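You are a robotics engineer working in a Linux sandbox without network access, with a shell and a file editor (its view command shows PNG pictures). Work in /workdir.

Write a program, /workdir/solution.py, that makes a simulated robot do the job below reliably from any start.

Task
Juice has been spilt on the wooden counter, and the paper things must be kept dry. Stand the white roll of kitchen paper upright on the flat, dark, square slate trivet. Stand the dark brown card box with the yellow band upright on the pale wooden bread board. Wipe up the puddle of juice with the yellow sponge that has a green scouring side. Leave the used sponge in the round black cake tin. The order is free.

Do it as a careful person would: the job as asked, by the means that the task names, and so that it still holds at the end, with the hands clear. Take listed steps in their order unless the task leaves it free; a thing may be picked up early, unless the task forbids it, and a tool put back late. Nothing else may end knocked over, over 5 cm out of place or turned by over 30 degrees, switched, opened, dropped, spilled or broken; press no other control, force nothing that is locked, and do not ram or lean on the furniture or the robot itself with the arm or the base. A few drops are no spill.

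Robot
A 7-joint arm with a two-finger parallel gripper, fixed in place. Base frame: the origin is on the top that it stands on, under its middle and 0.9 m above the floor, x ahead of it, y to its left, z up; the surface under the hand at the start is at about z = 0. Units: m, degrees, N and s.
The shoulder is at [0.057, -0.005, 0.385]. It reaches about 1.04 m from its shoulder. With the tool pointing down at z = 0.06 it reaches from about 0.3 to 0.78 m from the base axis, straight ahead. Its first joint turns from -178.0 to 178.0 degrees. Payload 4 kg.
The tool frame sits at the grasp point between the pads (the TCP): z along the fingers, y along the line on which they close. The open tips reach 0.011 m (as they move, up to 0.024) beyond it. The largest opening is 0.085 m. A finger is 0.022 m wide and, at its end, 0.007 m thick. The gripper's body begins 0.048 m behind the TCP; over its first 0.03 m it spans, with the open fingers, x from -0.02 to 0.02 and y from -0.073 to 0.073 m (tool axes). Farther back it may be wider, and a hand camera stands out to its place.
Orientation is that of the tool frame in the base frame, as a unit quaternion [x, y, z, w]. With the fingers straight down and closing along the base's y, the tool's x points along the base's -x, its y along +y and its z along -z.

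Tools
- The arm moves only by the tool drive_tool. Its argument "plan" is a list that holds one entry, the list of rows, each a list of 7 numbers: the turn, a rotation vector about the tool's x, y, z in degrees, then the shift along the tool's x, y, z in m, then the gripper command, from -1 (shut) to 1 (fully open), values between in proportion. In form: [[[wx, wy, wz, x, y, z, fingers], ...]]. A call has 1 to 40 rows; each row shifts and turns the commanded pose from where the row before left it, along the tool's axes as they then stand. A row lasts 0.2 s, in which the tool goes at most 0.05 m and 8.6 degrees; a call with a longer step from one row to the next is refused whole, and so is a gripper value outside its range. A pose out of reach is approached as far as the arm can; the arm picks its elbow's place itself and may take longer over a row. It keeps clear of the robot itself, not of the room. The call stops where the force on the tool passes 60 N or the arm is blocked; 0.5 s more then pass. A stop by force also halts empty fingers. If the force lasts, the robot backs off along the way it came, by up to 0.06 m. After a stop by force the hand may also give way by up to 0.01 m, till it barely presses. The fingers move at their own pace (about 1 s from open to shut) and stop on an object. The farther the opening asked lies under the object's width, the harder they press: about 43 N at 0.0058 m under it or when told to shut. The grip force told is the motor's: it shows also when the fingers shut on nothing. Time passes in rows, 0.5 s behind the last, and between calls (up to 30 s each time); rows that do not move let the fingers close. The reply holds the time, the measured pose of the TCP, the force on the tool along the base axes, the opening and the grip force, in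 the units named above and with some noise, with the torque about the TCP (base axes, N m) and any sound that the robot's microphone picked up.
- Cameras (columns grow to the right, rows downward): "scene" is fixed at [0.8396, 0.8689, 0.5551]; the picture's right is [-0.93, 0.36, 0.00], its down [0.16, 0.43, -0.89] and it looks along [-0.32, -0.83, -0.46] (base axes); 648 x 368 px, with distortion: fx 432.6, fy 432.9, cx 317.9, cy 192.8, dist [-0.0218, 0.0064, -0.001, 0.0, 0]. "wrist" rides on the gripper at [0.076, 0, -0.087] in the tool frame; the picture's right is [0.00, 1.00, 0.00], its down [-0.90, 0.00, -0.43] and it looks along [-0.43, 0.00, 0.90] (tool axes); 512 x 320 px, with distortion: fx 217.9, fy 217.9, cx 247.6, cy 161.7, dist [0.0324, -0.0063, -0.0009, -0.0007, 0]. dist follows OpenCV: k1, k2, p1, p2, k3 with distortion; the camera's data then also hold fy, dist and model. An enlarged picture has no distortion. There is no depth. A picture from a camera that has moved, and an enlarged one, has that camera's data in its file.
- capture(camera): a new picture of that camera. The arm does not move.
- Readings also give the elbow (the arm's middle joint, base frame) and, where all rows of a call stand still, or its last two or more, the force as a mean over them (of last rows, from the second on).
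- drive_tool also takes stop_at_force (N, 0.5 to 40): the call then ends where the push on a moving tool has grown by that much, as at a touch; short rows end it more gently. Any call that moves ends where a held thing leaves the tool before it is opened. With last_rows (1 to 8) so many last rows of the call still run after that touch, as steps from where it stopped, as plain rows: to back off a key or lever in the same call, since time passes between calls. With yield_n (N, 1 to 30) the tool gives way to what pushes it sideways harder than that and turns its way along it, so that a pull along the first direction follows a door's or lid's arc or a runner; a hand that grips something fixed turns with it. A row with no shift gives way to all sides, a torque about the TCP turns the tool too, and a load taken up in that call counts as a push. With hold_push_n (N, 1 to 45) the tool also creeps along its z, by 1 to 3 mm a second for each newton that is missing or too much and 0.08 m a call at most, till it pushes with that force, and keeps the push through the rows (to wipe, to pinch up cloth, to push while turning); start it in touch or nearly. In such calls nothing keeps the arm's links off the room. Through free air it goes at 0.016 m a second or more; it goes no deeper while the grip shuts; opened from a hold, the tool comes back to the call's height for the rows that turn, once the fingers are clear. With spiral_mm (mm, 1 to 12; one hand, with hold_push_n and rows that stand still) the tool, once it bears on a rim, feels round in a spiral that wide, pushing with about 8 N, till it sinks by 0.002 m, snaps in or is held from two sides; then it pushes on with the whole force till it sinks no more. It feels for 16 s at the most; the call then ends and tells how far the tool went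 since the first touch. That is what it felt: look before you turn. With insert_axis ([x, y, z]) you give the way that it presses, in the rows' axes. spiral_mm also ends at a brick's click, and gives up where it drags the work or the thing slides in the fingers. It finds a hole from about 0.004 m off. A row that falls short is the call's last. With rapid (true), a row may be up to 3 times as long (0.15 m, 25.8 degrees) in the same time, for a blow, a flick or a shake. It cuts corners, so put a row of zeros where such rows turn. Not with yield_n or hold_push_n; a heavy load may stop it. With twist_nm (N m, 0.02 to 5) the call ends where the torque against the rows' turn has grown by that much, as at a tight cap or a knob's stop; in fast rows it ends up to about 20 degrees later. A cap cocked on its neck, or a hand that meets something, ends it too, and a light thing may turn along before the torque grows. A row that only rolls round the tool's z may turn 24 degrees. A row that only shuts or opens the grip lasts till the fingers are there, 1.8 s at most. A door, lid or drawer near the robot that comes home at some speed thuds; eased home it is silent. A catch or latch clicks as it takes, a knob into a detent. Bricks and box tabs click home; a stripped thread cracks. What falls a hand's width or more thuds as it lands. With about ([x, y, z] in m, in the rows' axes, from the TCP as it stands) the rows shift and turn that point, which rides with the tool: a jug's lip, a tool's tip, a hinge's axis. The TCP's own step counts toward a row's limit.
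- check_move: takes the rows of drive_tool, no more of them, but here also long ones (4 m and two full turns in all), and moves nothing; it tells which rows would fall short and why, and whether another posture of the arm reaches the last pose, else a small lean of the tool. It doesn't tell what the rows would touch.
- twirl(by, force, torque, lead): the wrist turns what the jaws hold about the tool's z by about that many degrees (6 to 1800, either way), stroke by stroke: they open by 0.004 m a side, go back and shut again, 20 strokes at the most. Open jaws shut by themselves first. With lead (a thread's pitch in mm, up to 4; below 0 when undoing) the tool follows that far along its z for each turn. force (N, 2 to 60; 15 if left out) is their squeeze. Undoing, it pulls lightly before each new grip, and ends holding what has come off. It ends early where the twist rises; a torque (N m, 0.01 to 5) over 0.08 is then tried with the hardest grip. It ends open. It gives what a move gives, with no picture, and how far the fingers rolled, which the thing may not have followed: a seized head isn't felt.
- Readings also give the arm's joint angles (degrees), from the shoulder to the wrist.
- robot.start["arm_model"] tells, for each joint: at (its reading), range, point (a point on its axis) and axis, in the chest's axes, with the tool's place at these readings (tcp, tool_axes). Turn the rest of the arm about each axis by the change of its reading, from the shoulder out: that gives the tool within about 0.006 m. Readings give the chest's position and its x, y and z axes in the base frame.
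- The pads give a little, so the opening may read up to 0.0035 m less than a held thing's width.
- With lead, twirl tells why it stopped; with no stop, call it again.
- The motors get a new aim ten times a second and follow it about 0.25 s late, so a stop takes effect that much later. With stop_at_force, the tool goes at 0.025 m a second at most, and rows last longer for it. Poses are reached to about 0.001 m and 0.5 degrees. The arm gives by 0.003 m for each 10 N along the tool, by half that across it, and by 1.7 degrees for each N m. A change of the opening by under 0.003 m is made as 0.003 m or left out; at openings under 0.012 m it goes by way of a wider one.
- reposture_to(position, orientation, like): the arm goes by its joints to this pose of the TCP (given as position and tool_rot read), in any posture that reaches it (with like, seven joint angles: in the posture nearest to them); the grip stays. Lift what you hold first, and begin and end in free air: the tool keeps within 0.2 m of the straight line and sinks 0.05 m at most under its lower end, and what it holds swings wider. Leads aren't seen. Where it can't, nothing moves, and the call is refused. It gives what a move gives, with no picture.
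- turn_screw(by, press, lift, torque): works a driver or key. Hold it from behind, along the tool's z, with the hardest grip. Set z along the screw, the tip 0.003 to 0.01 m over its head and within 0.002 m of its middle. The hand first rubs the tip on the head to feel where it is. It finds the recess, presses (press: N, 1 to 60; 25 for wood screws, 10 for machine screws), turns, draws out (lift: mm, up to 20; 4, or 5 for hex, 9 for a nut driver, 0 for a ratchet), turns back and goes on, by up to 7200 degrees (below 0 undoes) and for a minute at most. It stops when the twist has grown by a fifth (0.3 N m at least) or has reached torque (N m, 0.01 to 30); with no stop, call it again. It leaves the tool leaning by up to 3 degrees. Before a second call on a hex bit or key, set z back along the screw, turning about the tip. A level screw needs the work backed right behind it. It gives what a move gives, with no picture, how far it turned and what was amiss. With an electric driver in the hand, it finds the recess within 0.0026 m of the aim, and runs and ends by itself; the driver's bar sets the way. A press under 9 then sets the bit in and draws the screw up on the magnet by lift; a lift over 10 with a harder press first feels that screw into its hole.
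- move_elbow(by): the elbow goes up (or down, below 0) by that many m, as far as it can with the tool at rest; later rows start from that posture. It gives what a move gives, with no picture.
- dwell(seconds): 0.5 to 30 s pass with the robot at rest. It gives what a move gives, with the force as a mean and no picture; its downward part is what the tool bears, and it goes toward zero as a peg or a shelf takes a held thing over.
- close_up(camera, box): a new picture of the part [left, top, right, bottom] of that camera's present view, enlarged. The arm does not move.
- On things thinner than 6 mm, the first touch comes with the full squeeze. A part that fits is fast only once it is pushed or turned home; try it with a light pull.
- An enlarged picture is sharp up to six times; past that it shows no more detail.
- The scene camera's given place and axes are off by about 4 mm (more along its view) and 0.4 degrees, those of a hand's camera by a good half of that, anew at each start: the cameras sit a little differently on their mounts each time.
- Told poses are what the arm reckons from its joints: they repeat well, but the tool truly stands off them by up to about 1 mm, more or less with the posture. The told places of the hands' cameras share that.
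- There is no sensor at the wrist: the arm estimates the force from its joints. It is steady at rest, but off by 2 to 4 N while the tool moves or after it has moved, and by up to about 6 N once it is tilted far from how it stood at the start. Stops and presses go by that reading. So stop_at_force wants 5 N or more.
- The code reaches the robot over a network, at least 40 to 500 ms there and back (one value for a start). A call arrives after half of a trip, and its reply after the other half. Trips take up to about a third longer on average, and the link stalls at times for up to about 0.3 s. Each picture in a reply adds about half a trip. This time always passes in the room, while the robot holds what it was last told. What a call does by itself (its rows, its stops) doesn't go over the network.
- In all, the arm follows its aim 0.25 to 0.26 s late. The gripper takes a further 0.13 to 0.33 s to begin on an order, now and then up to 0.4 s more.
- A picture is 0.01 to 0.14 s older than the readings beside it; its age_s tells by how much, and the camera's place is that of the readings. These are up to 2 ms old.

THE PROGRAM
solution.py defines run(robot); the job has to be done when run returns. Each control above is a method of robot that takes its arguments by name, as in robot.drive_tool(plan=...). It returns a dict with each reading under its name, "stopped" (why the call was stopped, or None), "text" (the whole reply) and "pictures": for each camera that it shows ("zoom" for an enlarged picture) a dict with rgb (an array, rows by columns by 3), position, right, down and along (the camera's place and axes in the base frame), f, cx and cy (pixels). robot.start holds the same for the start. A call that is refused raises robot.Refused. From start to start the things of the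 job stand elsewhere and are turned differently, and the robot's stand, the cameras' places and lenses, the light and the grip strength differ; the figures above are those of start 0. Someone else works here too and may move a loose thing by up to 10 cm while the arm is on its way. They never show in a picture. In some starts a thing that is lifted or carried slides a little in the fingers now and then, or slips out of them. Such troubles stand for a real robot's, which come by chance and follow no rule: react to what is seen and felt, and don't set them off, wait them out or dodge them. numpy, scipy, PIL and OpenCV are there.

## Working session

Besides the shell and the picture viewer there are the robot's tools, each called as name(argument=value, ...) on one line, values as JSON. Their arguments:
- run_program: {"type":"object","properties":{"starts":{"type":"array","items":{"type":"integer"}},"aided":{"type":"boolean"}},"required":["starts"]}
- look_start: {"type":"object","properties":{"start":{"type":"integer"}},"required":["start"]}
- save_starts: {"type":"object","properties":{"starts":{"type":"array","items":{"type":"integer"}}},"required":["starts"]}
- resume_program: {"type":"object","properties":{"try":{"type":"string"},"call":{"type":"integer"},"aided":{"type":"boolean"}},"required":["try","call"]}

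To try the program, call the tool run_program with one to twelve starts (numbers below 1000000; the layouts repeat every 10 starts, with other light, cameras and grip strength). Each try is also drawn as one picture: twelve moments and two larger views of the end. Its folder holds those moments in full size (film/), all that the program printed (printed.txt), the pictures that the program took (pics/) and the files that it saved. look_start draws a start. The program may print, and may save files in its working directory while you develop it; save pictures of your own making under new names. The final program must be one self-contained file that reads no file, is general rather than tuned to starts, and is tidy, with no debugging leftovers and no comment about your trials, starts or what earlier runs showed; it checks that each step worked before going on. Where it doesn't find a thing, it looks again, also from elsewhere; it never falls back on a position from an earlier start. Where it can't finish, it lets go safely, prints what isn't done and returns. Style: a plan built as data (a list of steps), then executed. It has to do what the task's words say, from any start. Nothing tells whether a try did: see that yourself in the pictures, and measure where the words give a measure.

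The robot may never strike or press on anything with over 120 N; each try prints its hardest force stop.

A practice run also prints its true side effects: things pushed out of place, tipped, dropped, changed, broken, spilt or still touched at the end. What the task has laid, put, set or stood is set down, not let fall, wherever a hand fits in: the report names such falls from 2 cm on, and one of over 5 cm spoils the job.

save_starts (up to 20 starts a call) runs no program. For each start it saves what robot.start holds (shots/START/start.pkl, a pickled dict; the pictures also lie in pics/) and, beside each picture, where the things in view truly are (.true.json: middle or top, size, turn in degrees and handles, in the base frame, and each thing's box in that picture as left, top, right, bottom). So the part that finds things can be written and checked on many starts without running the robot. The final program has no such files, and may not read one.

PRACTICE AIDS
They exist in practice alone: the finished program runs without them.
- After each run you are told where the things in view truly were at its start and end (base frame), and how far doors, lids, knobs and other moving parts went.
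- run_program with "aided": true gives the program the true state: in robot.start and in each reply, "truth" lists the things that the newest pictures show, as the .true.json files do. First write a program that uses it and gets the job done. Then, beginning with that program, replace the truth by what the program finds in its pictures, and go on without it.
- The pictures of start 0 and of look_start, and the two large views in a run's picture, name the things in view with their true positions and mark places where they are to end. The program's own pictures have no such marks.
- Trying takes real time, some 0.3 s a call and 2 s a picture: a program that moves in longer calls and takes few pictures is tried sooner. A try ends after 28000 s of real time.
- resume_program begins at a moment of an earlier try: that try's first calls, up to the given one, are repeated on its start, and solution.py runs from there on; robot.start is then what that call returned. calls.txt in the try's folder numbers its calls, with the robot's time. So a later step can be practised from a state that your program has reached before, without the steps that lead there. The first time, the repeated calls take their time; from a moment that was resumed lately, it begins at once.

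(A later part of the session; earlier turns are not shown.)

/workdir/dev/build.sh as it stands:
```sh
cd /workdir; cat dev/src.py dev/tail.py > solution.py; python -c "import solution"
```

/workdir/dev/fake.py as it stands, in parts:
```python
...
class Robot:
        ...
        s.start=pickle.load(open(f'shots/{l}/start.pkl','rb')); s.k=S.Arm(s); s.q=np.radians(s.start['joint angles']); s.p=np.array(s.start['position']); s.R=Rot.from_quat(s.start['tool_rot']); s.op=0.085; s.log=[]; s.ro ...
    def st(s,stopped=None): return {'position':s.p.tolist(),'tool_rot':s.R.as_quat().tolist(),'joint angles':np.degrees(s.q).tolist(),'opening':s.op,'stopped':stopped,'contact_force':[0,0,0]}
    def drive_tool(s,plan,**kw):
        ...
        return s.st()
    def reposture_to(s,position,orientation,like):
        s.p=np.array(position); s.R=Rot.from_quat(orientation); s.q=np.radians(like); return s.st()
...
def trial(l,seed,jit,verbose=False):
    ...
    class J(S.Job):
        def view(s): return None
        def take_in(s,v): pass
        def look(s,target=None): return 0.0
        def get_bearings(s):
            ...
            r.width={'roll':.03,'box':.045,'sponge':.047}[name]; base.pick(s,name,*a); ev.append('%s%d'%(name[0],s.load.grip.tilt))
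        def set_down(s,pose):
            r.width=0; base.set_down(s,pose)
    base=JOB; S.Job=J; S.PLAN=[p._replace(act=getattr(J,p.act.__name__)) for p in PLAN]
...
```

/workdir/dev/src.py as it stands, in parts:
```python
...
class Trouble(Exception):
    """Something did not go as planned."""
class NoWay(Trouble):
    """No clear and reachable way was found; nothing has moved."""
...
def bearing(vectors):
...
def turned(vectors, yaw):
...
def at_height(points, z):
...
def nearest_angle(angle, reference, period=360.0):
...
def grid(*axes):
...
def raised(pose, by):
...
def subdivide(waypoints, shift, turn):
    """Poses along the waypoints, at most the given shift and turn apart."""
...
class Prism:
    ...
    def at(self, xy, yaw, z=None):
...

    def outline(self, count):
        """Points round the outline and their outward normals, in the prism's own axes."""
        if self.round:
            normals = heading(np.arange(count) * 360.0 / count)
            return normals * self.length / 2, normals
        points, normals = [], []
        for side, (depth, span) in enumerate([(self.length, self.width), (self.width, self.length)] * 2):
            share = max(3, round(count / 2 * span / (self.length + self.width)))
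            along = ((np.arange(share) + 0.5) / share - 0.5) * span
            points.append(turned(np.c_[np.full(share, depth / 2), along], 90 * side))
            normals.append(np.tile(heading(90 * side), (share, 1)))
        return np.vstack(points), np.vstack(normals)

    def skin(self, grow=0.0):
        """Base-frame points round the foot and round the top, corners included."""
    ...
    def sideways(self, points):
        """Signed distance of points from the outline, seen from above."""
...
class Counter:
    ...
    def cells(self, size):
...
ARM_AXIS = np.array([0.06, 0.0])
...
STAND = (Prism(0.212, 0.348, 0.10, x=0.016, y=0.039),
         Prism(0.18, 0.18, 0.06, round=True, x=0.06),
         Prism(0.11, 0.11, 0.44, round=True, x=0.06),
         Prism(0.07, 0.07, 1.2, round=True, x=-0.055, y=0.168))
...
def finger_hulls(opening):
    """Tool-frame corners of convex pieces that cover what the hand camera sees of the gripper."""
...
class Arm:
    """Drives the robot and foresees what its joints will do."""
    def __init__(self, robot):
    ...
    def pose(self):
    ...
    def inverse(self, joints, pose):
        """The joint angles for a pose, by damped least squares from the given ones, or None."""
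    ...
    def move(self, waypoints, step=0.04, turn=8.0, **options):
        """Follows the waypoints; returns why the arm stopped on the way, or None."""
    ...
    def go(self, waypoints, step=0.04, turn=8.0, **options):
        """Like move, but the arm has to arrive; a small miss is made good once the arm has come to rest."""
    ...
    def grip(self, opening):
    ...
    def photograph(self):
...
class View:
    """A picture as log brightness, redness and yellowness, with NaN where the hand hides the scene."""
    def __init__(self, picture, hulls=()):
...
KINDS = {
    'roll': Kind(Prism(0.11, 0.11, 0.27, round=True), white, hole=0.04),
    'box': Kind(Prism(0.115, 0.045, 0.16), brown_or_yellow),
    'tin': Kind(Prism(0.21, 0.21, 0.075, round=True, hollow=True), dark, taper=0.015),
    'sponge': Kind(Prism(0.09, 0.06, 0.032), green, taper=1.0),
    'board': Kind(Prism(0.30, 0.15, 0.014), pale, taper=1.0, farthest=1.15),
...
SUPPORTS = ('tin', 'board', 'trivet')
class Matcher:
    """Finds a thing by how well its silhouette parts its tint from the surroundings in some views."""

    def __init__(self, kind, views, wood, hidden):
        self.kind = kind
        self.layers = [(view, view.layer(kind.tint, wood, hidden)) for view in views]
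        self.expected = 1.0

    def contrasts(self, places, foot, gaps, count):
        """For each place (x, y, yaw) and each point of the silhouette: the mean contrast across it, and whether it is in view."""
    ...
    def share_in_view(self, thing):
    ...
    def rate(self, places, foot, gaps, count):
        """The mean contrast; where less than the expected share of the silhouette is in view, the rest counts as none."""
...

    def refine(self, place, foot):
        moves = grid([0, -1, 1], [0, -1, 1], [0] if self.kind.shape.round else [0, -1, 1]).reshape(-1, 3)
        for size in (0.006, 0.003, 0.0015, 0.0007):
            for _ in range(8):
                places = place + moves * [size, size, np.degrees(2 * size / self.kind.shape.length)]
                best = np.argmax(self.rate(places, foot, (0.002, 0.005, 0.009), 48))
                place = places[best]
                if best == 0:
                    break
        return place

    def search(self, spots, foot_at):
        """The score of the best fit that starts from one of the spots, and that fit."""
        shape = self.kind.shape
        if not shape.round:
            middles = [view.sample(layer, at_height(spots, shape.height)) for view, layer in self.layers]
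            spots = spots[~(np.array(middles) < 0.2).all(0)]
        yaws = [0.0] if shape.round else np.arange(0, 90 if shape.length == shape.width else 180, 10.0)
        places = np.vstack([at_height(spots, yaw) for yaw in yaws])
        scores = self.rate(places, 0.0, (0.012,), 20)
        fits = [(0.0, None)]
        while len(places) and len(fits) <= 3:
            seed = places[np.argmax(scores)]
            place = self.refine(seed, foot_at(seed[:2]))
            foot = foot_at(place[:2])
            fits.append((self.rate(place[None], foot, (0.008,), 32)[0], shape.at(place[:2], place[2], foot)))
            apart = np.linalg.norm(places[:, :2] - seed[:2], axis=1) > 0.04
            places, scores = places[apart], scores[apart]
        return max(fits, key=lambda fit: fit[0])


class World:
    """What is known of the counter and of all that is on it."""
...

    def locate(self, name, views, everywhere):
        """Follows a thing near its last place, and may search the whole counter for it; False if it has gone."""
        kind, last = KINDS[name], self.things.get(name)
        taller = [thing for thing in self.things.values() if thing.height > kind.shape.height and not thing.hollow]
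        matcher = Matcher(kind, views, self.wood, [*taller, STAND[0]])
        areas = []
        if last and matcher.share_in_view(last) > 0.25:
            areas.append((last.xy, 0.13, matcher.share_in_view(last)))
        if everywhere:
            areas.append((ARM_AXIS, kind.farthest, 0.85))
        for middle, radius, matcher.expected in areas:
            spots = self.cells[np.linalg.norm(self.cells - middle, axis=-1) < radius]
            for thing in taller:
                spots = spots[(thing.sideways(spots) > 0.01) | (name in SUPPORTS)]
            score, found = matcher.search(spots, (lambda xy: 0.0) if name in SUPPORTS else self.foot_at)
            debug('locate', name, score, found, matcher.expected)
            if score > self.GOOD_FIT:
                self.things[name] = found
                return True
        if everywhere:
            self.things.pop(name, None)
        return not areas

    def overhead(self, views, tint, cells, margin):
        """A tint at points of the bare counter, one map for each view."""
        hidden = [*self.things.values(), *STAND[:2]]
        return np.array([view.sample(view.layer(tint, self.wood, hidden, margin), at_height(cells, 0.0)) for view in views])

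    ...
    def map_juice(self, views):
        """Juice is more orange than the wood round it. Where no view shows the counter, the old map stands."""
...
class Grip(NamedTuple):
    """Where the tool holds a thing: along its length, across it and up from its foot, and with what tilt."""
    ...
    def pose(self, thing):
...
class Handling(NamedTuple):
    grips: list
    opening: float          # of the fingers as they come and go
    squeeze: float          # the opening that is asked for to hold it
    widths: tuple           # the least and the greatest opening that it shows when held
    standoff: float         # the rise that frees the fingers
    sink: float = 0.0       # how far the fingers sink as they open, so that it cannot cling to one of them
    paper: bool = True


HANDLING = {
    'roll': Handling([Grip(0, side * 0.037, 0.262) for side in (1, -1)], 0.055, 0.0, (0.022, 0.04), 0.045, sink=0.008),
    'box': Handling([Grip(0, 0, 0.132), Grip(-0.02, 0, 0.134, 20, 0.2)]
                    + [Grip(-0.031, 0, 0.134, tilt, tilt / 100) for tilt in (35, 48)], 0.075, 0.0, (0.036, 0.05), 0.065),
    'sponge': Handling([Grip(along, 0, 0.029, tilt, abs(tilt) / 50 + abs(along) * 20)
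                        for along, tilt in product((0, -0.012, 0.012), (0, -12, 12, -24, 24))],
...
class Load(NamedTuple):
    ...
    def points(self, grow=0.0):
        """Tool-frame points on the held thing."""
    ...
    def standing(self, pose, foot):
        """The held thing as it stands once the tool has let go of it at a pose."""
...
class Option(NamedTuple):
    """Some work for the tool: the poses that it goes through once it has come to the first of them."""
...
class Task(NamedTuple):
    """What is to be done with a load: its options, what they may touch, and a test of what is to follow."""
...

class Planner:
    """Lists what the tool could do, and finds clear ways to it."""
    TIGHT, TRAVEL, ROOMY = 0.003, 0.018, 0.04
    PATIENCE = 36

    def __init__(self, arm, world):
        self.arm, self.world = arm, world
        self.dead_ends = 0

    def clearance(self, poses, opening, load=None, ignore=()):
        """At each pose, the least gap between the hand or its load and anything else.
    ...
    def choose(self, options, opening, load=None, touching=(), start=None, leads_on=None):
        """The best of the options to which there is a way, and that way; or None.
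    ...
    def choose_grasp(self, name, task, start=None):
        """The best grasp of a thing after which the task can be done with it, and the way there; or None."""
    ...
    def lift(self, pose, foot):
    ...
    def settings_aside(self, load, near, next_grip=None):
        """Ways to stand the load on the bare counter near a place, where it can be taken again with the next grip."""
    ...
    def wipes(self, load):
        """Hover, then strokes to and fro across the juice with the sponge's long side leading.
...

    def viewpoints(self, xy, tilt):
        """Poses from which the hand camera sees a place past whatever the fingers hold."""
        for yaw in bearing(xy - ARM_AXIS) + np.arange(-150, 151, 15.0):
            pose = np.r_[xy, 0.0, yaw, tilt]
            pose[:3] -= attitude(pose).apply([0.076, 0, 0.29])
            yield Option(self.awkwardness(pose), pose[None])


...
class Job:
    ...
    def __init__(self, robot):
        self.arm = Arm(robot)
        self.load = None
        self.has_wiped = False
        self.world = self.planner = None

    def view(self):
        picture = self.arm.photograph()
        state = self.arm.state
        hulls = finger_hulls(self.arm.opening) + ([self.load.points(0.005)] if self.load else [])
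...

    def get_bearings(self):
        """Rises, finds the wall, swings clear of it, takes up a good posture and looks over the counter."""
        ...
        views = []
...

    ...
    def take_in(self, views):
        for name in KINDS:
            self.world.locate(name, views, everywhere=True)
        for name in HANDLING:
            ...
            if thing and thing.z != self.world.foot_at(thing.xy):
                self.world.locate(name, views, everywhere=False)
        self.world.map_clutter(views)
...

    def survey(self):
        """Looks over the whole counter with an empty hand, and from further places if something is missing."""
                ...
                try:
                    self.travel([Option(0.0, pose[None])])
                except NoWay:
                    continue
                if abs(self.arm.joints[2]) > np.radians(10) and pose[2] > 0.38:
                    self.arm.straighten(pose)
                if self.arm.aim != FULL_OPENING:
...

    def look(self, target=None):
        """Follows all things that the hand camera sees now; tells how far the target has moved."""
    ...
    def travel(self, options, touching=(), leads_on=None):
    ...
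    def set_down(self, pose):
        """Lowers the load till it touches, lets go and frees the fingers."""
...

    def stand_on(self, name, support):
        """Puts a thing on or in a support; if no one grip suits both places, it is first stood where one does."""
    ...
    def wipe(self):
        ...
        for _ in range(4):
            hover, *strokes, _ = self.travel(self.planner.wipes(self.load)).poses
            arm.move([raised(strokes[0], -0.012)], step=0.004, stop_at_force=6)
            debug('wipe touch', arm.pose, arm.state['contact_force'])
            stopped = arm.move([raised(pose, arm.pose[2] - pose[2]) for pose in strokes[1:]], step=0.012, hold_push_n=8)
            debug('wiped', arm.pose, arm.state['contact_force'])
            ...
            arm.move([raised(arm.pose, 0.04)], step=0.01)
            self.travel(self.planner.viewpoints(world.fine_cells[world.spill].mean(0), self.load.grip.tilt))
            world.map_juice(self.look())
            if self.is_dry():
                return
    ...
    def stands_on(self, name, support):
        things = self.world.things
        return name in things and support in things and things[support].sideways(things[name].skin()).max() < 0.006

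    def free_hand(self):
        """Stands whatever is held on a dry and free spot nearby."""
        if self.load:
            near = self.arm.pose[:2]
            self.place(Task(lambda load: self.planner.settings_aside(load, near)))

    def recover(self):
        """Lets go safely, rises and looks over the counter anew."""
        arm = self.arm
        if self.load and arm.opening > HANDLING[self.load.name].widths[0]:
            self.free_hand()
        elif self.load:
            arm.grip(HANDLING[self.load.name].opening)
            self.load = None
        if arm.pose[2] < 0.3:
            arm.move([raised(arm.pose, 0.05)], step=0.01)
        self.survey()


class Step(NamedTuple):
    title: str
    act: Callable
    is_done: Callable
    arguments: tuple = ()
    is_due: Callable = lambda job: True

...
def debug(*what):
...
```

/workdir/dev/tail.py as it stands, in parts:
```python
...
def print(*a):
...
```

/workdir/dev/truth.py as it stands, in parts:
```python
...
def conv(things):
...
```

View /workdir/runs/013_start9/film.png

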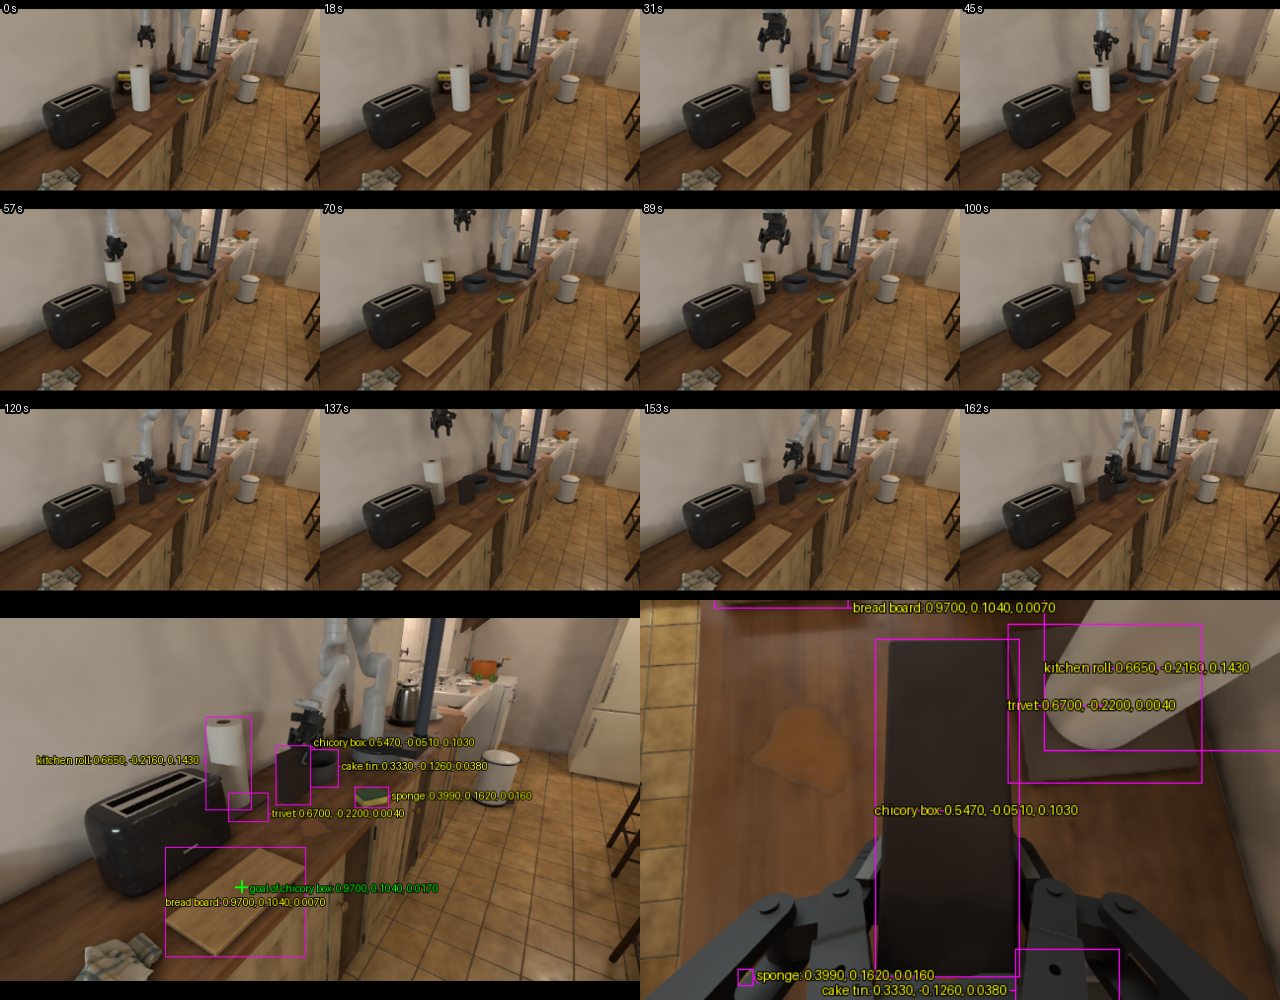

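```bash
cd /workdir && cat dev/mv.py; cat > dev/slide.py <<'E'
import sys,pickle,glob,time; sys.path.insert(0,'dev')
import numpy as np, src as S, truth as TR
from scipy.spatial.transform import Rotation as Rot
np.set_printoptions(precision=3,suppress=True,linewidth=200)
def mkview(v,load=None):
    st=v['st']; hulls=S.finger_hulls(st['opening'])+([load.points(0.005)] if load else [])
    return S.View(v['pic'],[Rot.from_quat(st['tool_rot']).apply(h)+st['position'] for h in hulls])
def pose_of(st):
    y,p,_=Rot.from_quat(st['tool_rot']).as_euler('ZYX',degrees=True); return np.r_[st['position'],y,-p]
def wood_of(V):
    return S.World([mkview(v) for v in V[1:6]]).wood
if __name__=='__main__':
  for d in sys.argv[1:]:
    R=pickle.load(open(d+'/survey.pkl','rb')); V=R['views']; wood=wood_of(V)
    for i,v in enumerate(V):
        if not v['load']: continue
        load=S.Load(v['load'][0],S.Grip(*v['load'][1])); pose=pose_of(v['st']); t=time.time()
        m=S.Matcher(S.KINDS[load.name],[mkview(v)],wood,[]); m.expected=0.3
        th=load.standing(pose,pose[2]-load.grip.up)
        nud=S.grid(np.arange(-4,5)*0.002,np.arange(-3,4)*0.0015).reshape(-1,2)
        places=S.at_height(th.xy+S.turned(nud,th.yaw),th.yaw)
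        slides=np.arange(-0.006,0.04,0.002); sc=np.array([m.rate(places,th.z-s,(0.001,0.002),48).max() for s in slides])
        T=TR.conv(v['truth'] or []).get(load.name)
        print(d[-10:],i,load.name,load.grip.tilt,'slide %.0f'%(slides[sc.argmax()]*1000),'true',T and round((th.z-(T[3]-th.height/2))*1000),T and T[4],'share %.2f'%m.share_in_view(th),(sc*100).round().astype(int),'%.2f'%(time.time()-t))
E
python dev/slide.py runs/013* runs/012_start{0,3,4}
```

```text
import pickle,cv2,numpy as np,sys
ims=[]
for a in sys.argv[1:]:
    if not a.isdigit(): D=pickle.load(open(a+'/survey.pkl','rb')); r=a; continue
    v=D['views'][int(a)]; c=cv2.resize(v['pic']['rgb'][:,:,::-1],(640,400)); cv2.putText(c,r[-10:]+' '+a,(5,395),0,0.6,(0,255,0),1); ims.append(c)
while len(ims)%3: ims.append(ims[0]*0)
cv2.imwrite('dev/a.png',np.vstack([np.hstack(ims[i:i+3]) for i in range(0,len(ims),3)]))
013_start1 7 roll 0.0 slide -2 true 1 0 share 0.28 [20 23 24 23 22 21 22 17 13 14 14 13 13 13 12 11 12 12 14 14 14 13 13] 0.05
013_start1 14 box 35 slide 8 true 1 1 share 0.56 [60 57 55 60 60 76 89 90 84 76 52 39 36 37 37 37 35 37 37 31 33 33 31] 0.03
013_start1 21 sponge 0 slide 8 true 6 0 share 0.31 [50 54 52 57 64 67 73 75 54 40 41 40 36 37 39 34 35 35 33 28 31 29 24] 0.03
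013_start1 22 sponge 0 slide 4 true 6 0 share 0.31 [47 55 60 54 69 75 64 69 44 42 38 39 39 33 37 38 29 32 31 27 29 31 29] 0.03
013_start1 23 sponge 0 slide 4 true 6 0 share 0.31 [49 53 57 55 69 74 68 68 45 41 37 40 39 33 36 37 30 32 31 28 28 32 30] 0.03
013_start2 7 roll 0.0 slide 6 true -1 0 share 0.28 [24 26 29 37 47 50 52 49 50 44 39 39 26 26 26 25 25 24 24 23 23 21 19] 0.05
013_start5 7 roll 0.0 slide 12 true 3 0 share 0.33 [25 24 24 25 26 27 38 46 51 51 47 42 41 33 25 25 25 24 24 23 23 22 22] 0.05
013_start5 20 box 35 slide 12 true 3 2 share 0.56 [46 53 56 55 50 52 64 82 92 93 76 62 40 36 34 37 37 34 37 35 33 31 32] 0.03
013_start5 27 sponge 0 slide 4 true 7 0 share 0.31 [45 45 53 51 48 55 41 38 43 46 42 44 42 40 34 37 36 34 34 36 35 31 34] 0.03
013_start5 28 sponge 0 slide 4 true 6 0 share 0.31 [45 48 52 51 51 58 45 42 46 46 40 40 40 37 33 35 36 32 33 35 32 29 31] 0.03
013_start7 7 roll 0.0 slide 0 true 1 0 share 0.30 [27 35 42 52 50 49 43 40 40 36 29 24 25 24 24 24 24 23 22 22 22 21 21] 0.04
013_start7 20 box 48 slide 6 true 2 1 share 0.62 [31 40 42 47 60 67 69 63 46 39 37 38 35 32 32 29 32 32 30 29 30 29 24] 0.03
013_start7 27 sponge 0 slide 4 true 7 0 share 0.31 [45 45 52 48 49 53 47 43 45 46 40 39 40 37 34 36 36 33 32 35 32 28 31] 0.03
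013_start7 28 sponge 0 slide 4 true 7 0 share 0.31 [46 50 45 46 55 61 60 54 45 39 36 39 39 34 36 36 34 31 33 32 27 29 31] 0.03
013_start8 7 roll 0.0 slide 6 true 0 0 share 0.28 [33 31 34 34 36 38 43 32 22 20 18 17 16 15 16 16 17 17 15 14 14 13 13] 0.04
013_start8 20 box 48 slide 6 true -1 0 share 0.62 [25 34 35 34 45 57 62 60 56 44 34 33 33 36 36 33 33 36 35 33 32 33 31] 0.03
013_start8 27 sponge 0 slide 8 true 7 0 share 0.19 [45 44 44 46 48 54 49 60 58 58 59 55 56 53 37 33 35 32 30 32 28 17 10] 0.03
013_start8 28 sponge 0 slide 8 true 7 0 share 0.19 [44 43 46 43 54 51 59 60 60 59 51 58 50 56 48 43 34 30 34 29 21 12  5] 0.03
013_start9 7 roll 0.0 slide 22 true 3 1 share 0.30 [22 23 24 23 23 25 27 30 32 31 30 34 43 44 50 40 30 28 27 25 23 21 20] 0.04
012_start0 6 roll 0.0 slide 26 true 8 0 share 0.30 [19 20 20 19 19 19 20 20 21 21 22 25 33 37 47 48 48 45 35 32 30 27 27] 0.04
012_start0 12 box 20 slide 12 true 0 0 share 0.44 [56 57 57 56 61 57 74 85 89 95 81 72 62 59 63 56 56 56 41 30 32 31 29] 0.03
012_start0 18 sponge 0 slide 4 true 5 0 share 0.31 [40 47 46 41 47 51 42 36 40 41 43 46 42 39 41 41 36 34 36 34 30 32 32] 0.03
012_start0 19 sponge 0 slide 4 true 4 0 share 0.31 [41 46 47 41 46 49 40 36 42 43 43 45 41 37 36 40 33 32 33 34 30 31 32] 0.03
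012_start3 6 roll 0.0 slide 16 true 7 0 share 0.30 [24 23 22 22 22 22 24 24 27 34 42 49 44 44 42 38 28 22 21 20 20 20 19] 0.05
012_start3 12 box 20 slide 8 true 0 1 share 0.44 [55 59 62 56 67 79 91 99 88 84 63 58 64 59 61 59 59 60 52 46 46 38 29] 0.03
012_start3 18 sponge -12 slide 8 true 7 0 share 0.25 [18 17 21 30 38 42 35 44 42 43 41 39 41 35 37 34 35 35 31 17  8  5  4] 0.03
012_start3 19 sponge -12 slide 10 true 7 0 share 0.28 [24 21 29 34 38 36 41 38 43 39 38 40 34 36 33 32 33 30 17  6  5  5  3] 0.03
012_start4 6 roll 0.0 slide 6 true -1 0 share 0.27 [28 30 31 38 37 40 47 45 44 42 34 33 34 31 31 28 26 26 24 23 23 22 21] 0.05
012_start4 12 box 20 slide 2 true 0 1 share 0.44 [52 63 73 90 96 92 80 61 63 59 63 57 41 34 33 26 17  8  1  0  0  0  0] 0.03
012_start4 18 sponge 0 slide 6 true 7 0 share 0.31 [48 45 50 50 47 55 64 59 47 44 40 37 38 38 31 37 33 30 31 31 28 28 30] 0.03
012_start4 19 sponge 0 slide 6 true 6 0 share 0.31 [47 42 47 51 53 58 64 56 43 43 39 33 36 37 33 34 32 30 29 31 29 26 30] 0.03
```

```bash
cd /workdir && python dev/mv.py runs/013_start1 7 14 21 runs/013_start9 7 runs/013_start5 7 20 runs/013_start8 7 20 27
```

```text
(no output)
```

View /workdir/dev/a.png

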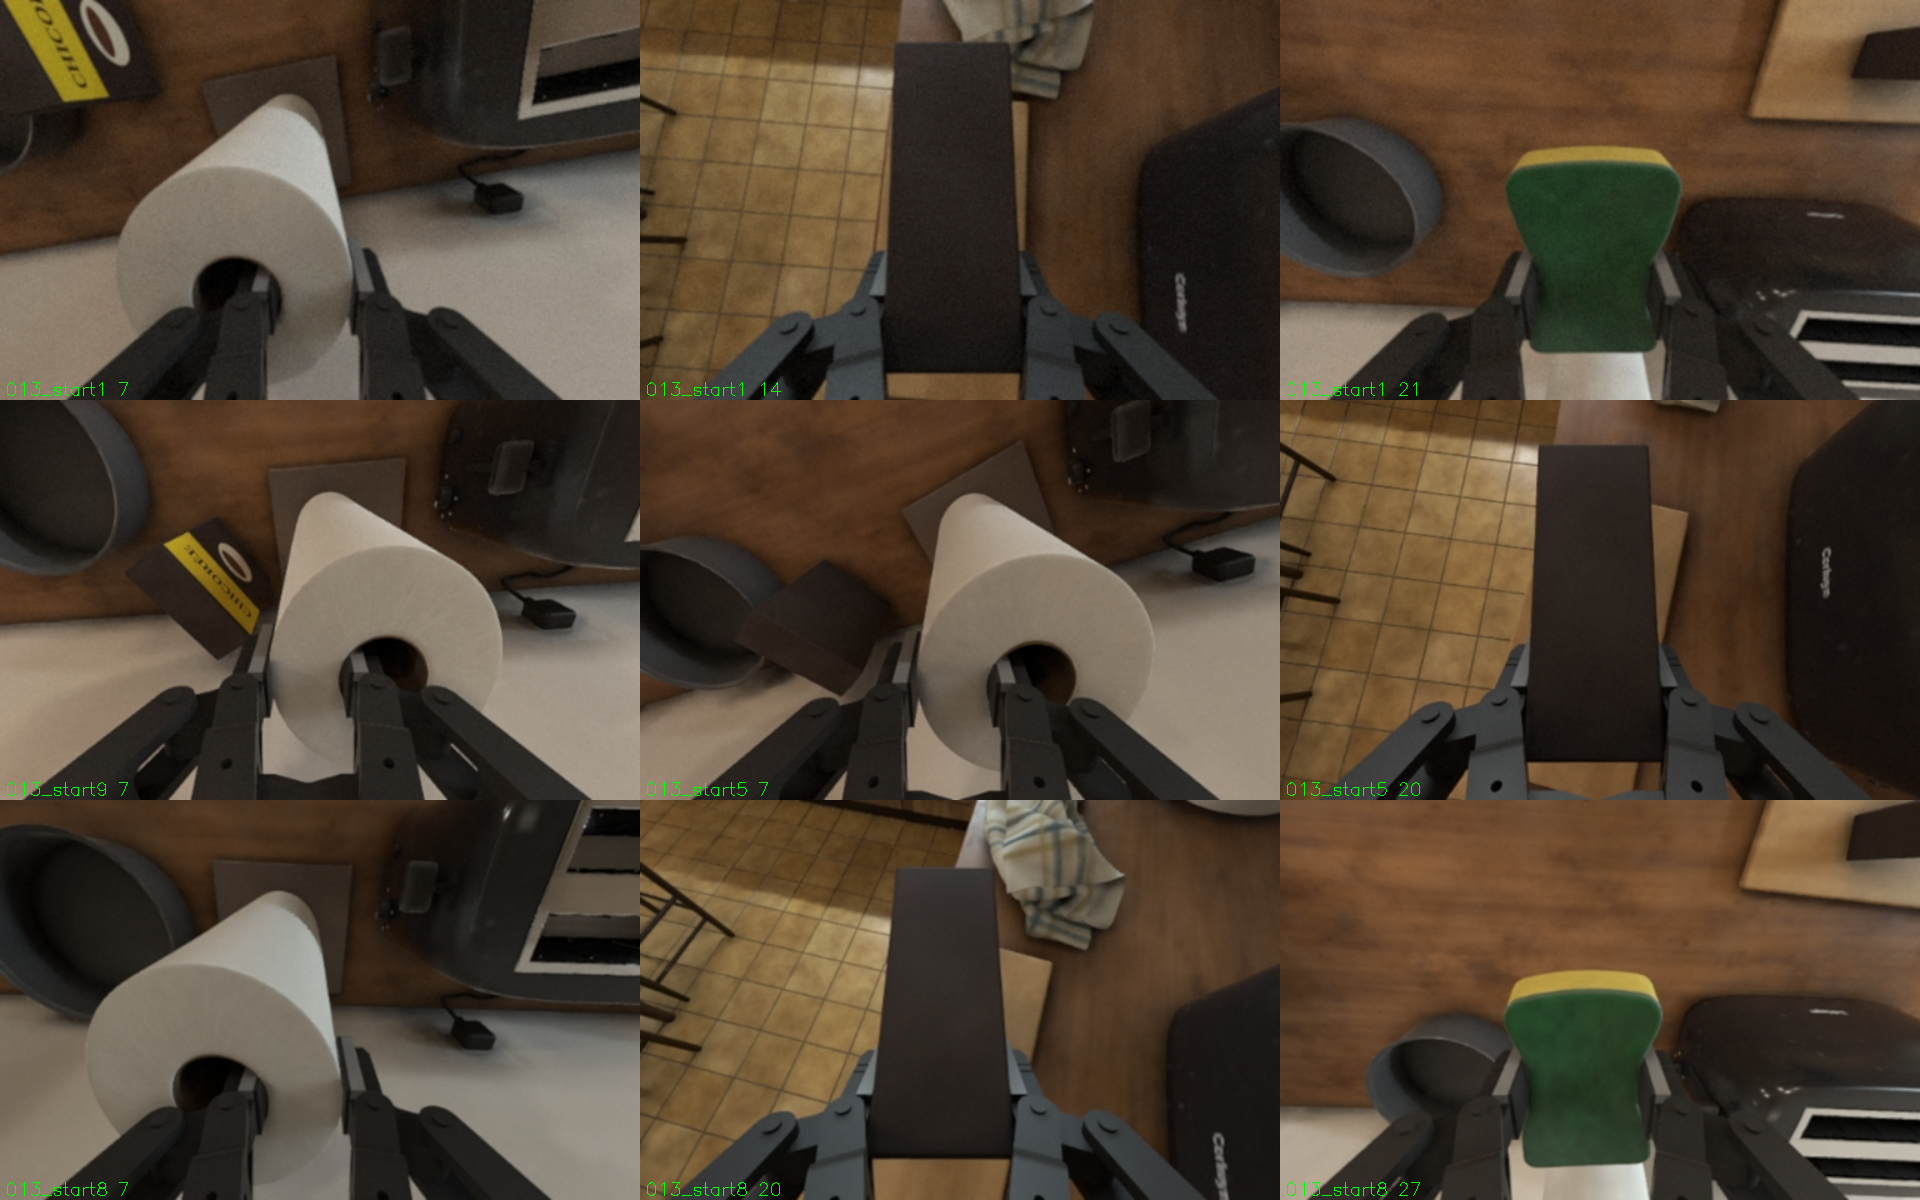

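```bash
cd /workdir && python - <<'E'
s=open('dev/src.py').read()
def rep(a,b):
    global s
    assert s.count(a)==1,(s.count(a),a)
    s=s.replace(a,b)
rep('''    'box': Handling([Grip(0, 0, 0.132), Grip(-0.02, 0, 0.134, 20, 0.2)]
                    + [Grip(-0.031, 0, 0.134, tilt, tilt / 100) for tilt in (35, 48)], 0.075, 0.0, (0.036, 0.05), 0.065),''',
'''    'box': Handling([Grip(0, 0, 0.133), Grip(-0.03, 0, 0.137, 20, 0.2)]
                    + [Grip(-0.036, 0, 0.137, tilt, tilt / 100) for tilt in (35, 48)], 0.075, 0.0, (0.036, 0.056), 0.065, deep=True),''')
rep('''    paper: bool = True
''','''    paper: bool = True
    deep: bool = False      # held so deep that it could slide onto the counter and still be in the fingers
''')
rep('''    def overhead(self, views, tint, cells, margin):''','''    def sag(self, name, thing, view):
        """How much lower than the given thing the one in the view seems to be, judged by its size."""
        matcher = Matcher(KINDS[name], [view], self.wood, [])
        nudges = grid(np.arange(-6, 7) * 0.002, np.arange(-3, 4) * 0.0015).reshape(-1, 2)
        places, sags = at_height(thing.xy + turned(nudges, thing.yaw), thing.yaw), np.arange(-0.006, 0.056, 0.002)
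        scores = [matcher.contrasts(places, thing.z - sag, (0.001, 0.002), 48) for sag in sags]
        scores = [(contrast.sum(-1) / np.maximum(seen.sum(-1), 12)).max() for contrast, seen in scores]
        debug('sag', sags[np.argmax(scores)], (np.array(scores) * 100).round().astype(int))
        return sags[np.argmax(ndimage.gaussian_filter1d(scores, 1.0))]

    def overhead(self, views, tint, cells, margin):''')
a=s.index('    def view(self):'); b=s.index('    def get_bearings(self):')
s=s[:a]+'''    def view(self, picture=None, past_load=True):
        """A view from the hand camera, with the fingers and what they hold blanked out."""
        picture, state = picture or self.arm.photograph(), self.arm.state
        hulls = finger_hulls(self.arm.opening) + ([self.load.points(0.005)] if self.load and past_load else [])
        return View(picture, [Rotation.from_quat(state['tool_rot']).apply(hull) + state['position'] for hull in hulls])

'''+s[b:]
a=s.index('    def look(self, target=None):'); b=s.index('    def stand_on(self, name, support):')
s=s[:a]+'''    def look(self, view, target=None):
        """Follows the things in a view; tells whether they are all still where they were."""
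        before = dict(self.world.things)
        for name in before:
            if not self.world.follow(name, view) and name == target:
                raise Trouble(f'the {name} is no longer where it was')
        return all(thing.shift_from(before[name]) < 0.015 for name, thing in self.world.things.items())

    def holds(self, name):
        return self.load is not None and self.load.name == name

    def feels_load(self):
        return self.arm.opening > HANDLING[self.load.name].widths[0] and self.arm.state['grip_force'] > 2

    def check_hold(self):
        if not self.feels_load() or self.arm.opening > HANDLING[self.load.name].widths[1]:
            raise Trouble(f'the {self.load.name} is not properly in the fingers')

    def sag(self, picture):
        pose = self.arm.pose
        thing = self.load.standing(pose, pose[2] - self.load.grip.up)
        return self.world.sag(self.load.name, thing, self.view(picture, past_load=False))

    def check_slide(self, picture):
        """A load that has slid far down in the fingers has to be taken anew."""
        name, grip = self.load
        slide = self.sag(picture) - self.sag_at_grasp if HANDLING[name].deep else 0.0
        if slide > 0.013:
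            self.load = Load(name, grip._replace(up=grip.up + slide))
            raise Trouble(f'the {name} has slid in the fingers')

    def carry(self, task, support=None):
        """Takes the load to the best of the task's options, leg by leg, and plans anew where something has moved."""
        for _ in range(5):
            option, way = needed(self.planner.choose(task.options(self.load), self.arm.opening, self.load,
                                                     task.touching, leads_on=task.leads_on))
            if len(way) > 2 and np.array_equal(way[-1, :2], way[-2, :2]):
                way = way[:-1]
            poses = subdivide([self.arm.pose, *way], 0.02, 7)
            for leg in np.array_split(poses, int(np.ceil(len(poses) / 7))):
                self.arm.go(leg, 0.02, 4.0, stop_at_force=10)
                self.check_hold()
                picture = self.arm.photograph()
                if np.linalg.norm(leg[-1, :2] - way[-1, :2]) > 0.01:
                    self.check_slide(picture)
                self.last_view = self.view(picture)
                if not self.look(self.last_view, support):
                    break
            else:
                return option
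        raise Trouble('things keep moving')

    def pick(self, name, task):
        """Takes a thing with a grip that suits the task."""
        arm, handling = self.arm, HANDLING[name]
        self.free_hand()
        arm.grip(handling.opening)
        for _ in range(5):
            option, way = needed(self.planner.choose_grasp(name, task))
            arm.go(way)
            if self.look(self.view(), name):
                break
        else:
            raise Trouble('things keep moving')
        thing, yaw = self.world.thing(name), option.poses[0, 3]
        grasp = option.grip.pose(thing.at(thing.xy, yaw if thing.round else nearest_angle(thing.yaw, yaw, 180)))
        arm.go([raised(grasp, handling.standoff)], step=0.02)
        arm.go([grasp], step=0.005, stop_at_force=8)
        arm.grip(handling.squeeze)
        self.load = Load(name, option.grip)
        del self.world.things[name]
        self.check_hold()
        if handling.deep:
            self.sag_at_grasp = self.sag(arm.photograph())
        arm.go([self.planner.lift(grasp, thing.z)], step=0.008)
        self.check_hold()
        if handling.deep:
            self.check_slide(arm.photograph())

    def place(self, task, support=None):
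        """Carries the load to the best of the task's settings and sets it down."""
        pose, (name, grip) = self.carry(task, support).poses[1], self.load
        self.lower(pose[2])
        if self.arm.pose[2] - pose[2] > (0.042 if HANDLING[name].deep else 0.026):
            raise Trouble(f'the {name} has met something on its way down')
        self.let_go()
        self.dropped.discard(name)

    def lower(self, z):
        """Goes straight down till the load touches, which it should at the given height of the tool."""
        self.arm.move([np.r_[self.arm.pose[:2], z - 0.008, self.arm.pose[3:]]], step=0.004, stop_at_force=6)
        debug('touch', self.arm.pose)

    def let_go(self):
        """Opens the fingers and lifts them off the load."""
        arm, pose, load = self.arm, self.arm.pose, self.load
        handling = HANDLING[load.name]
        if handling.sink:
            arm.grip(arm.opening + 0.01)
            arm.aim = handling.opening
            arm.move([raised(pose, -handling.sink)], step=0.002)
        arm.grip(handling.opening)
        self.world.things[load.name] = load.standing(pose, self.world.foot_at(load.standing(pose, 0.0).xy))
        self.load = None
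        arm.move([raised(pose, handling.standoff)], step=0.01)

'''+s[b:]
rep('''        self.has_wiped = False
''','''        self.sag_at_grasp = 0.0
        self.last_view = None
        self.dropped = set()
        self.has_wiped = False
''')
rep('''                try:
                    self.travel([Option(0.0, pose[None])])
                except NoWay:
                    continue
''','''                choice = self.planner.choose([Option(0.0, pose[None])], self.arm.opening)
                if choice is None:
                    continue
                self.arm.go(choice[1])
''')
rep('''class Planner:
''','''def needed(choice):
    if choice is None:
        raise NoWay('there is no clear way within reach')
    return choice


class Planner:
''')
rep('''            hover, *strokes, _ = self.travel(self.planner.wipes(self.load)).poses
            arm.move([raised(strokes[0], -0.012)], step=0.004, stop_at_force=6)
            debug('wipe touch', arm.pose, arm.state['contact_force'])
''','''            _, *strokes, _ = self.carry(Task(self.planner.wipes)).poses
            self.lower(strokes[0][2] - 0.004)
''')
rep('''            self.travel(self.planner.viewpoints(world.fine_cells[world.spill].mean(0), self.load.grip.tilt))
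            world.map_juice(self.look())
''','''            self.carry(Task(self.planner.viewpoints))
            world.map_juice([self.last_view])
''')
rep('''    def viewpoints(self, xy, tilt):
        """Poses from which the hand camera sees a place past whatever the fingers hold."""
        for yaw in bearing(xy - ARM_AXIS) + np.arange(-150, 151, 15.0):
            pose = np.r_[xy, 0.0, yaw, tilt]
''','''    def viewpoints(self, load):
        """Poses from which the hand camera sees the place of the spill past the load."""
        xy = self.world.fine_cells[self.world.spill].mean(0)
        for yaw in bearing(xy - ARM_AXIS) + np.arange(-150, 151, 15.0):
            pose = np.r_[xy, 0.0, yaw, load.grip.tilt]
''')
rep('''        return name in things and support in things and things[support].sideways(things[name].skin()).max() < 0.006''',
'''        if name in self.dropped or name not in things or support not in things:
            return False
        return things[support].sideways(things[name].skin()).max() < 0.006''')
a=s.index('    def free_hand(self):'); b=s.index('class Step(NamedTuple):')
s=s[:a]+'''    def free_hand(self):
        """Stands whatever is held on a dry and free spot nearby or, failing that, where it is."""
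        if self.load and self.feels_load():
            here = self.load.standing(self.arm.pose, 0.0)
            try:
                if self.planner.clearance(self.load.grip.pose(here)[None], self.arm.opening, self.load)[0] < 0.005:
                    self.place(Task(lambda load: self.planner.settings_aside(load, here.xy)))
            except Trouble as trouble:
                print(f'  Trouble: {trouble}')
        if self.load:
            if self.feels_load():
                self.lower(self.load.grip.up)
            else:
                self.dropped.add(self.load.name)
            self.let_go()

    def recover(self):
        """Lets go safely, rises and looks over the counter anew."""
        self.free_hand()
        if self.arm.pose[2] < 0.3:
            self.arm.move([raised(self.arm.pose, 0.05)], step=0.01)
        self.survey()


'''+s[b:]
rep('''    def outline(self, count):''','''    def shift_from(self, other):
        """How far its rim lies from that of the same prism in another place."""
        turn = 0.0 if self.round else nearest_angle(self.yaw, other.yaw, 90 if self.length == self.width else 180) - other.yaw
        return np.linalg.norm(self.xy - other.xy) + abs(np.radians(turn)) * self.length / 2

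    def outline(self, count):''')
a=s.index('    def locate(self, name, views, everywhere):'); b=s.index('    def sag(self, name, thing, view):')
s=s[:a]+'''    def matcher(self, name, views):
        """A matcher for a thing, blind where taller things stand, and the spots at which the thing could be."""
        kind = KINDS[name]
        taller = [thing for thing in self.things.values() if thing.height > kind.shape.height and not thing.hollow]
        spots = self.cells.reshape(-1, 2)
        for thing in [] if name in SUPPORTS else taller:
            spots = spots[thing.sideways(spots) > 0.01]
        foot_at = (lambda xy: 0.0) if name in SUPPORTS else self.foot_at
        return Matcher(kind, views, self.wood, [*taller, STAND[0]], foot_at), spots

    def locate(self, name, views):
        """Looks for a thing near its last place, then all over the counter; forgets it if it is nowhere."""
        matcher, spots = self.matcher(name, views)
        last = self.things.pop(name, None)
        areas = [(last.xy, 0.13, max(0.4, matcher.share_in_view(last)))] if last else []
        for middle, radius, matcher.expected in [*areas, (ARM_AXIS, KINDS[name].farthest, 0.85)]:
            score, found = matcher.search(spots[np.linalg.norm(spots - middle, axis=-1) < radius])
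            debug('locate', name, score, found, matcher.expected)
            if score > self.GOOD_FIT:
                self.things[name] = found
                return

    def follow(self, name, view):
        """Keeps up with a thing that a view should show; False if it has gone."""
        (matcher, spots), last = self.matcher(name, [view]), self.things[name]
        share = matcher.expected = matcher.share_in_view(last)
        if share < 0.25:
            return True
        score, found = matcher.fit(np.r_[last.xy, last.yaw])
        debug('locate', name + '?', score, found, share)
        if score < 0.8:
            matcher.expected = max(0.4, share)
            other_score, other = matcher.search(spots[np.linalg.norm(spots - last.xy, axis=-1) < 0.13])
            debug('locate', name + '??', other_score, other, share)
            if other_score > score + 0.15:
                score, found = other_score, other
        if score > self.GOOD_FIT and (share > 0.5 or found.shift_from(last) > 0.025):
            self.things[name] = found
        return score > self.GOOD_FIT or share < 0.5

'''+s[b:]
rep('''        matcher = Matcher(KINDS[name], [view], self.wood, [])
''','''        matcher = Matcher(KINDS[name], [view], self.wood, [], self.foot_at)
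''')
rep('''    def __init__(self, kind, views, wood, hidden):
        self.kind = kind
''','''    def __init__(self, kind, views, wood, hidden, foot_at):
        self.kind, self.foot_at = kind, foot_at
''')
rep('''    def refine(self, place, foot):
        moves =''','''    def fit(self, place):
        """Climbs from a place to the nearest best one; returns its score and the thing standing there."""
        foot = self.foot_at(place[:2])
        moves =''')
rep('''                if best == 0:
                    break
        return place

    def search(self, spots, foot_at):''','''                if best == 0:
                    break
        foot = self.foot_at(place[:2])
        return self.rate(place[None], foot, (0.008,), 32)[0], self.kind.shape.at(place[:2], place[2], foot)

    def search(self, spots):''')
rep('''            place = self.refine(seed, foot_at(seed[:2]))
            foot = foot_at(place[:2])
            fits.append((self.rate(place[None], foot, (0.008,), 32)[0], shape.at(place[:2], place[2], foot)))
''','''            fits.append(self.fit(seed))
''')
rep('''            self.world.locate(name, views, everywhere=True)''','''            self.world.locate(name, views)''')
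rep('''                self.world.locate(name, views, everywhere=False)''','''                self.world.locate(name, views)''')
open('dev/src.py','w').write(s)

f=open('dev/fake.py').read()
f=f.replace("'contact_force':[0,0,0]}","'contact_force':[0,0,0],'grip_force':20 if s.width and s.op==s.width else 0}")
f=f.replace("def view(s): return None","def view(s,*a,**k): return None\n        def sag(s,p): return 0.0")
f=f.replace("def look(s,target=None): return 0.0","def look(s,v,target=None): return True")
f=f.replace("""        def set_down(s,pose):
            r.width=0; base.set_down(s,pose)""","""        def let_go(s):
            r.width=0; base.let_go(s)""")
f=f.replace("    def reposture_to(","    def capture(s,camera): return {'pictures':{'wrist':None}}\n    def reposture_to(")
open('dev/fake.py','w').write(f)
E
sh dev/build.sh; timeout 550 python dev/fake.py base | cut -c1-250
```

```text
0 0 r0 b20 s0 All done. [0, 0, 0] q2min 6 q3 38 q5 47 q7 143 rows 527 3s
1 0 r0 b35 s-12 All done. [0, 0, 0] q2min 9 q3 45 q5 60 q7 126 rows 440 6s
2 0 r0 b35 s0 All done. [0, 10, 0] q2min 6 q3 44 q5 54 q7 146 rows 596 4s
3 0 r0 b0 b20 s-12 All done. [0, 30, 0] q2min 6 q3 23 q5 44 q7 125 rows 639 9s
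4 0 r0 b0 b20 s0 All done. [0, 0, 0] q2min 9 q3 44 q5 38 q7 124 rows 612 8s
5 0 r0   Trouble: there is no clear way within reach   Trouble: there is no clear way within reach s0 b35 All done. [14, 0, 0] q2min 8 q3 45 q5 27 q7 119 rows 579 28s
6 0 r0 b20 s0 All done. [0, 0, 0] q2min 9 q3 35 q5 25 q7 126 rows 491 3s
7 0 r0 b0 b48 s0 All done. [0, 10, 0] q2min 6 q3 33 q5 28 q7 131 rows 653 6s
8 0 r0 b0 b48 s0 All done. [0, 0, 0] q2min 6 q3 43 q5 39 q7 102 rows 589 9s
9 0 r0 b0 b35 s0 All done. [0, 0, 0] q2min 7 q3 28 q5 25 q7 137 rows 638 7s
```

```bash
cd /workdir && cat > dev/ikf.py <<'E'
import sys,pickle; sys.path.insert(0,'dev')
import numpy as np, src as S
from scipy.spatial.transform import Rotation as Rot
np.set_printoptions(precision=0,suppress=True,linewidth=200)
for d in sys.argv[1:]:
    l=int(d.split('start')[1])%10
    class R: start=pickle.load(open(f'shots/{l}/start.pkl','rb'))
    k=S.Arm(R); C=pickle.load(open(d+'/survey.pkl','rb'))['calls']; Q=[]
    for i,(name,kw,a,b) in enumerate(C):
        Q.append(b['joint angles'])
        if name!='drive_tool' or b['stopped'] or 'hold_push_n' in kw: continue
        q=np.radians(a['joint angles']); p=np.array(a['position']); Ro=Rot.from_quat(a['tool_rot'])
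        for r in kw['plan'][0]:
            p=p+Ro.apply(r[3:6]); Ro=Ro*Rot.from_rotvec(r[:3],degrees=True); y,pt,_=Ro.as_euler('ZYX',degrees=True)
            q2=k.inverse(q,np.r_[p,y,-pt]); q=q if q2 is None else q2
        e=np.degrees(q)-b['joint angles']
        if np.abs(e).max()>9: print(d[-10:],i,len(kw['plan'][0]),np.array(a['joint angles']),'real',np.array(b['joint angles']),'sim',np.degrees(q))
    Q=np.array(Q)[3:]; print(d,Q.min(0),Q.max(0))
E
python dev/ikf.py runs/013*
```

```text
runs/013_start1 [ -44.   13.  -39.   36.  -28.  -14. -121.] [ 34.  73.  33. 141.  43.  98. 123.]
runs/013_start2 [  7.  11. -12.  23. -49.  40.  14.] [ 51.  61.   7. 124.   5.  96. 160.]
runs/013_start5 [ 10.  11. -18.  27. -35. -31.   2.] [ 67.  73.  37. 142.  17.  96. 150.]
runs/013_start7 [-35.  12. -17.  25. -34. -58.   9.] [  9.  77.  31. 139.   8.  98. 130.]
runs/013_start8 [  7.   8. -41.  44. -19. -54. -28.] [ 86.  71.  21. 140.  48.  95. 106.]
runs/013_start9 [-43.  11. -26.  45. -24. -34.   4.] [ 11.  49.  18. 137.  24.  96. 133.]
```

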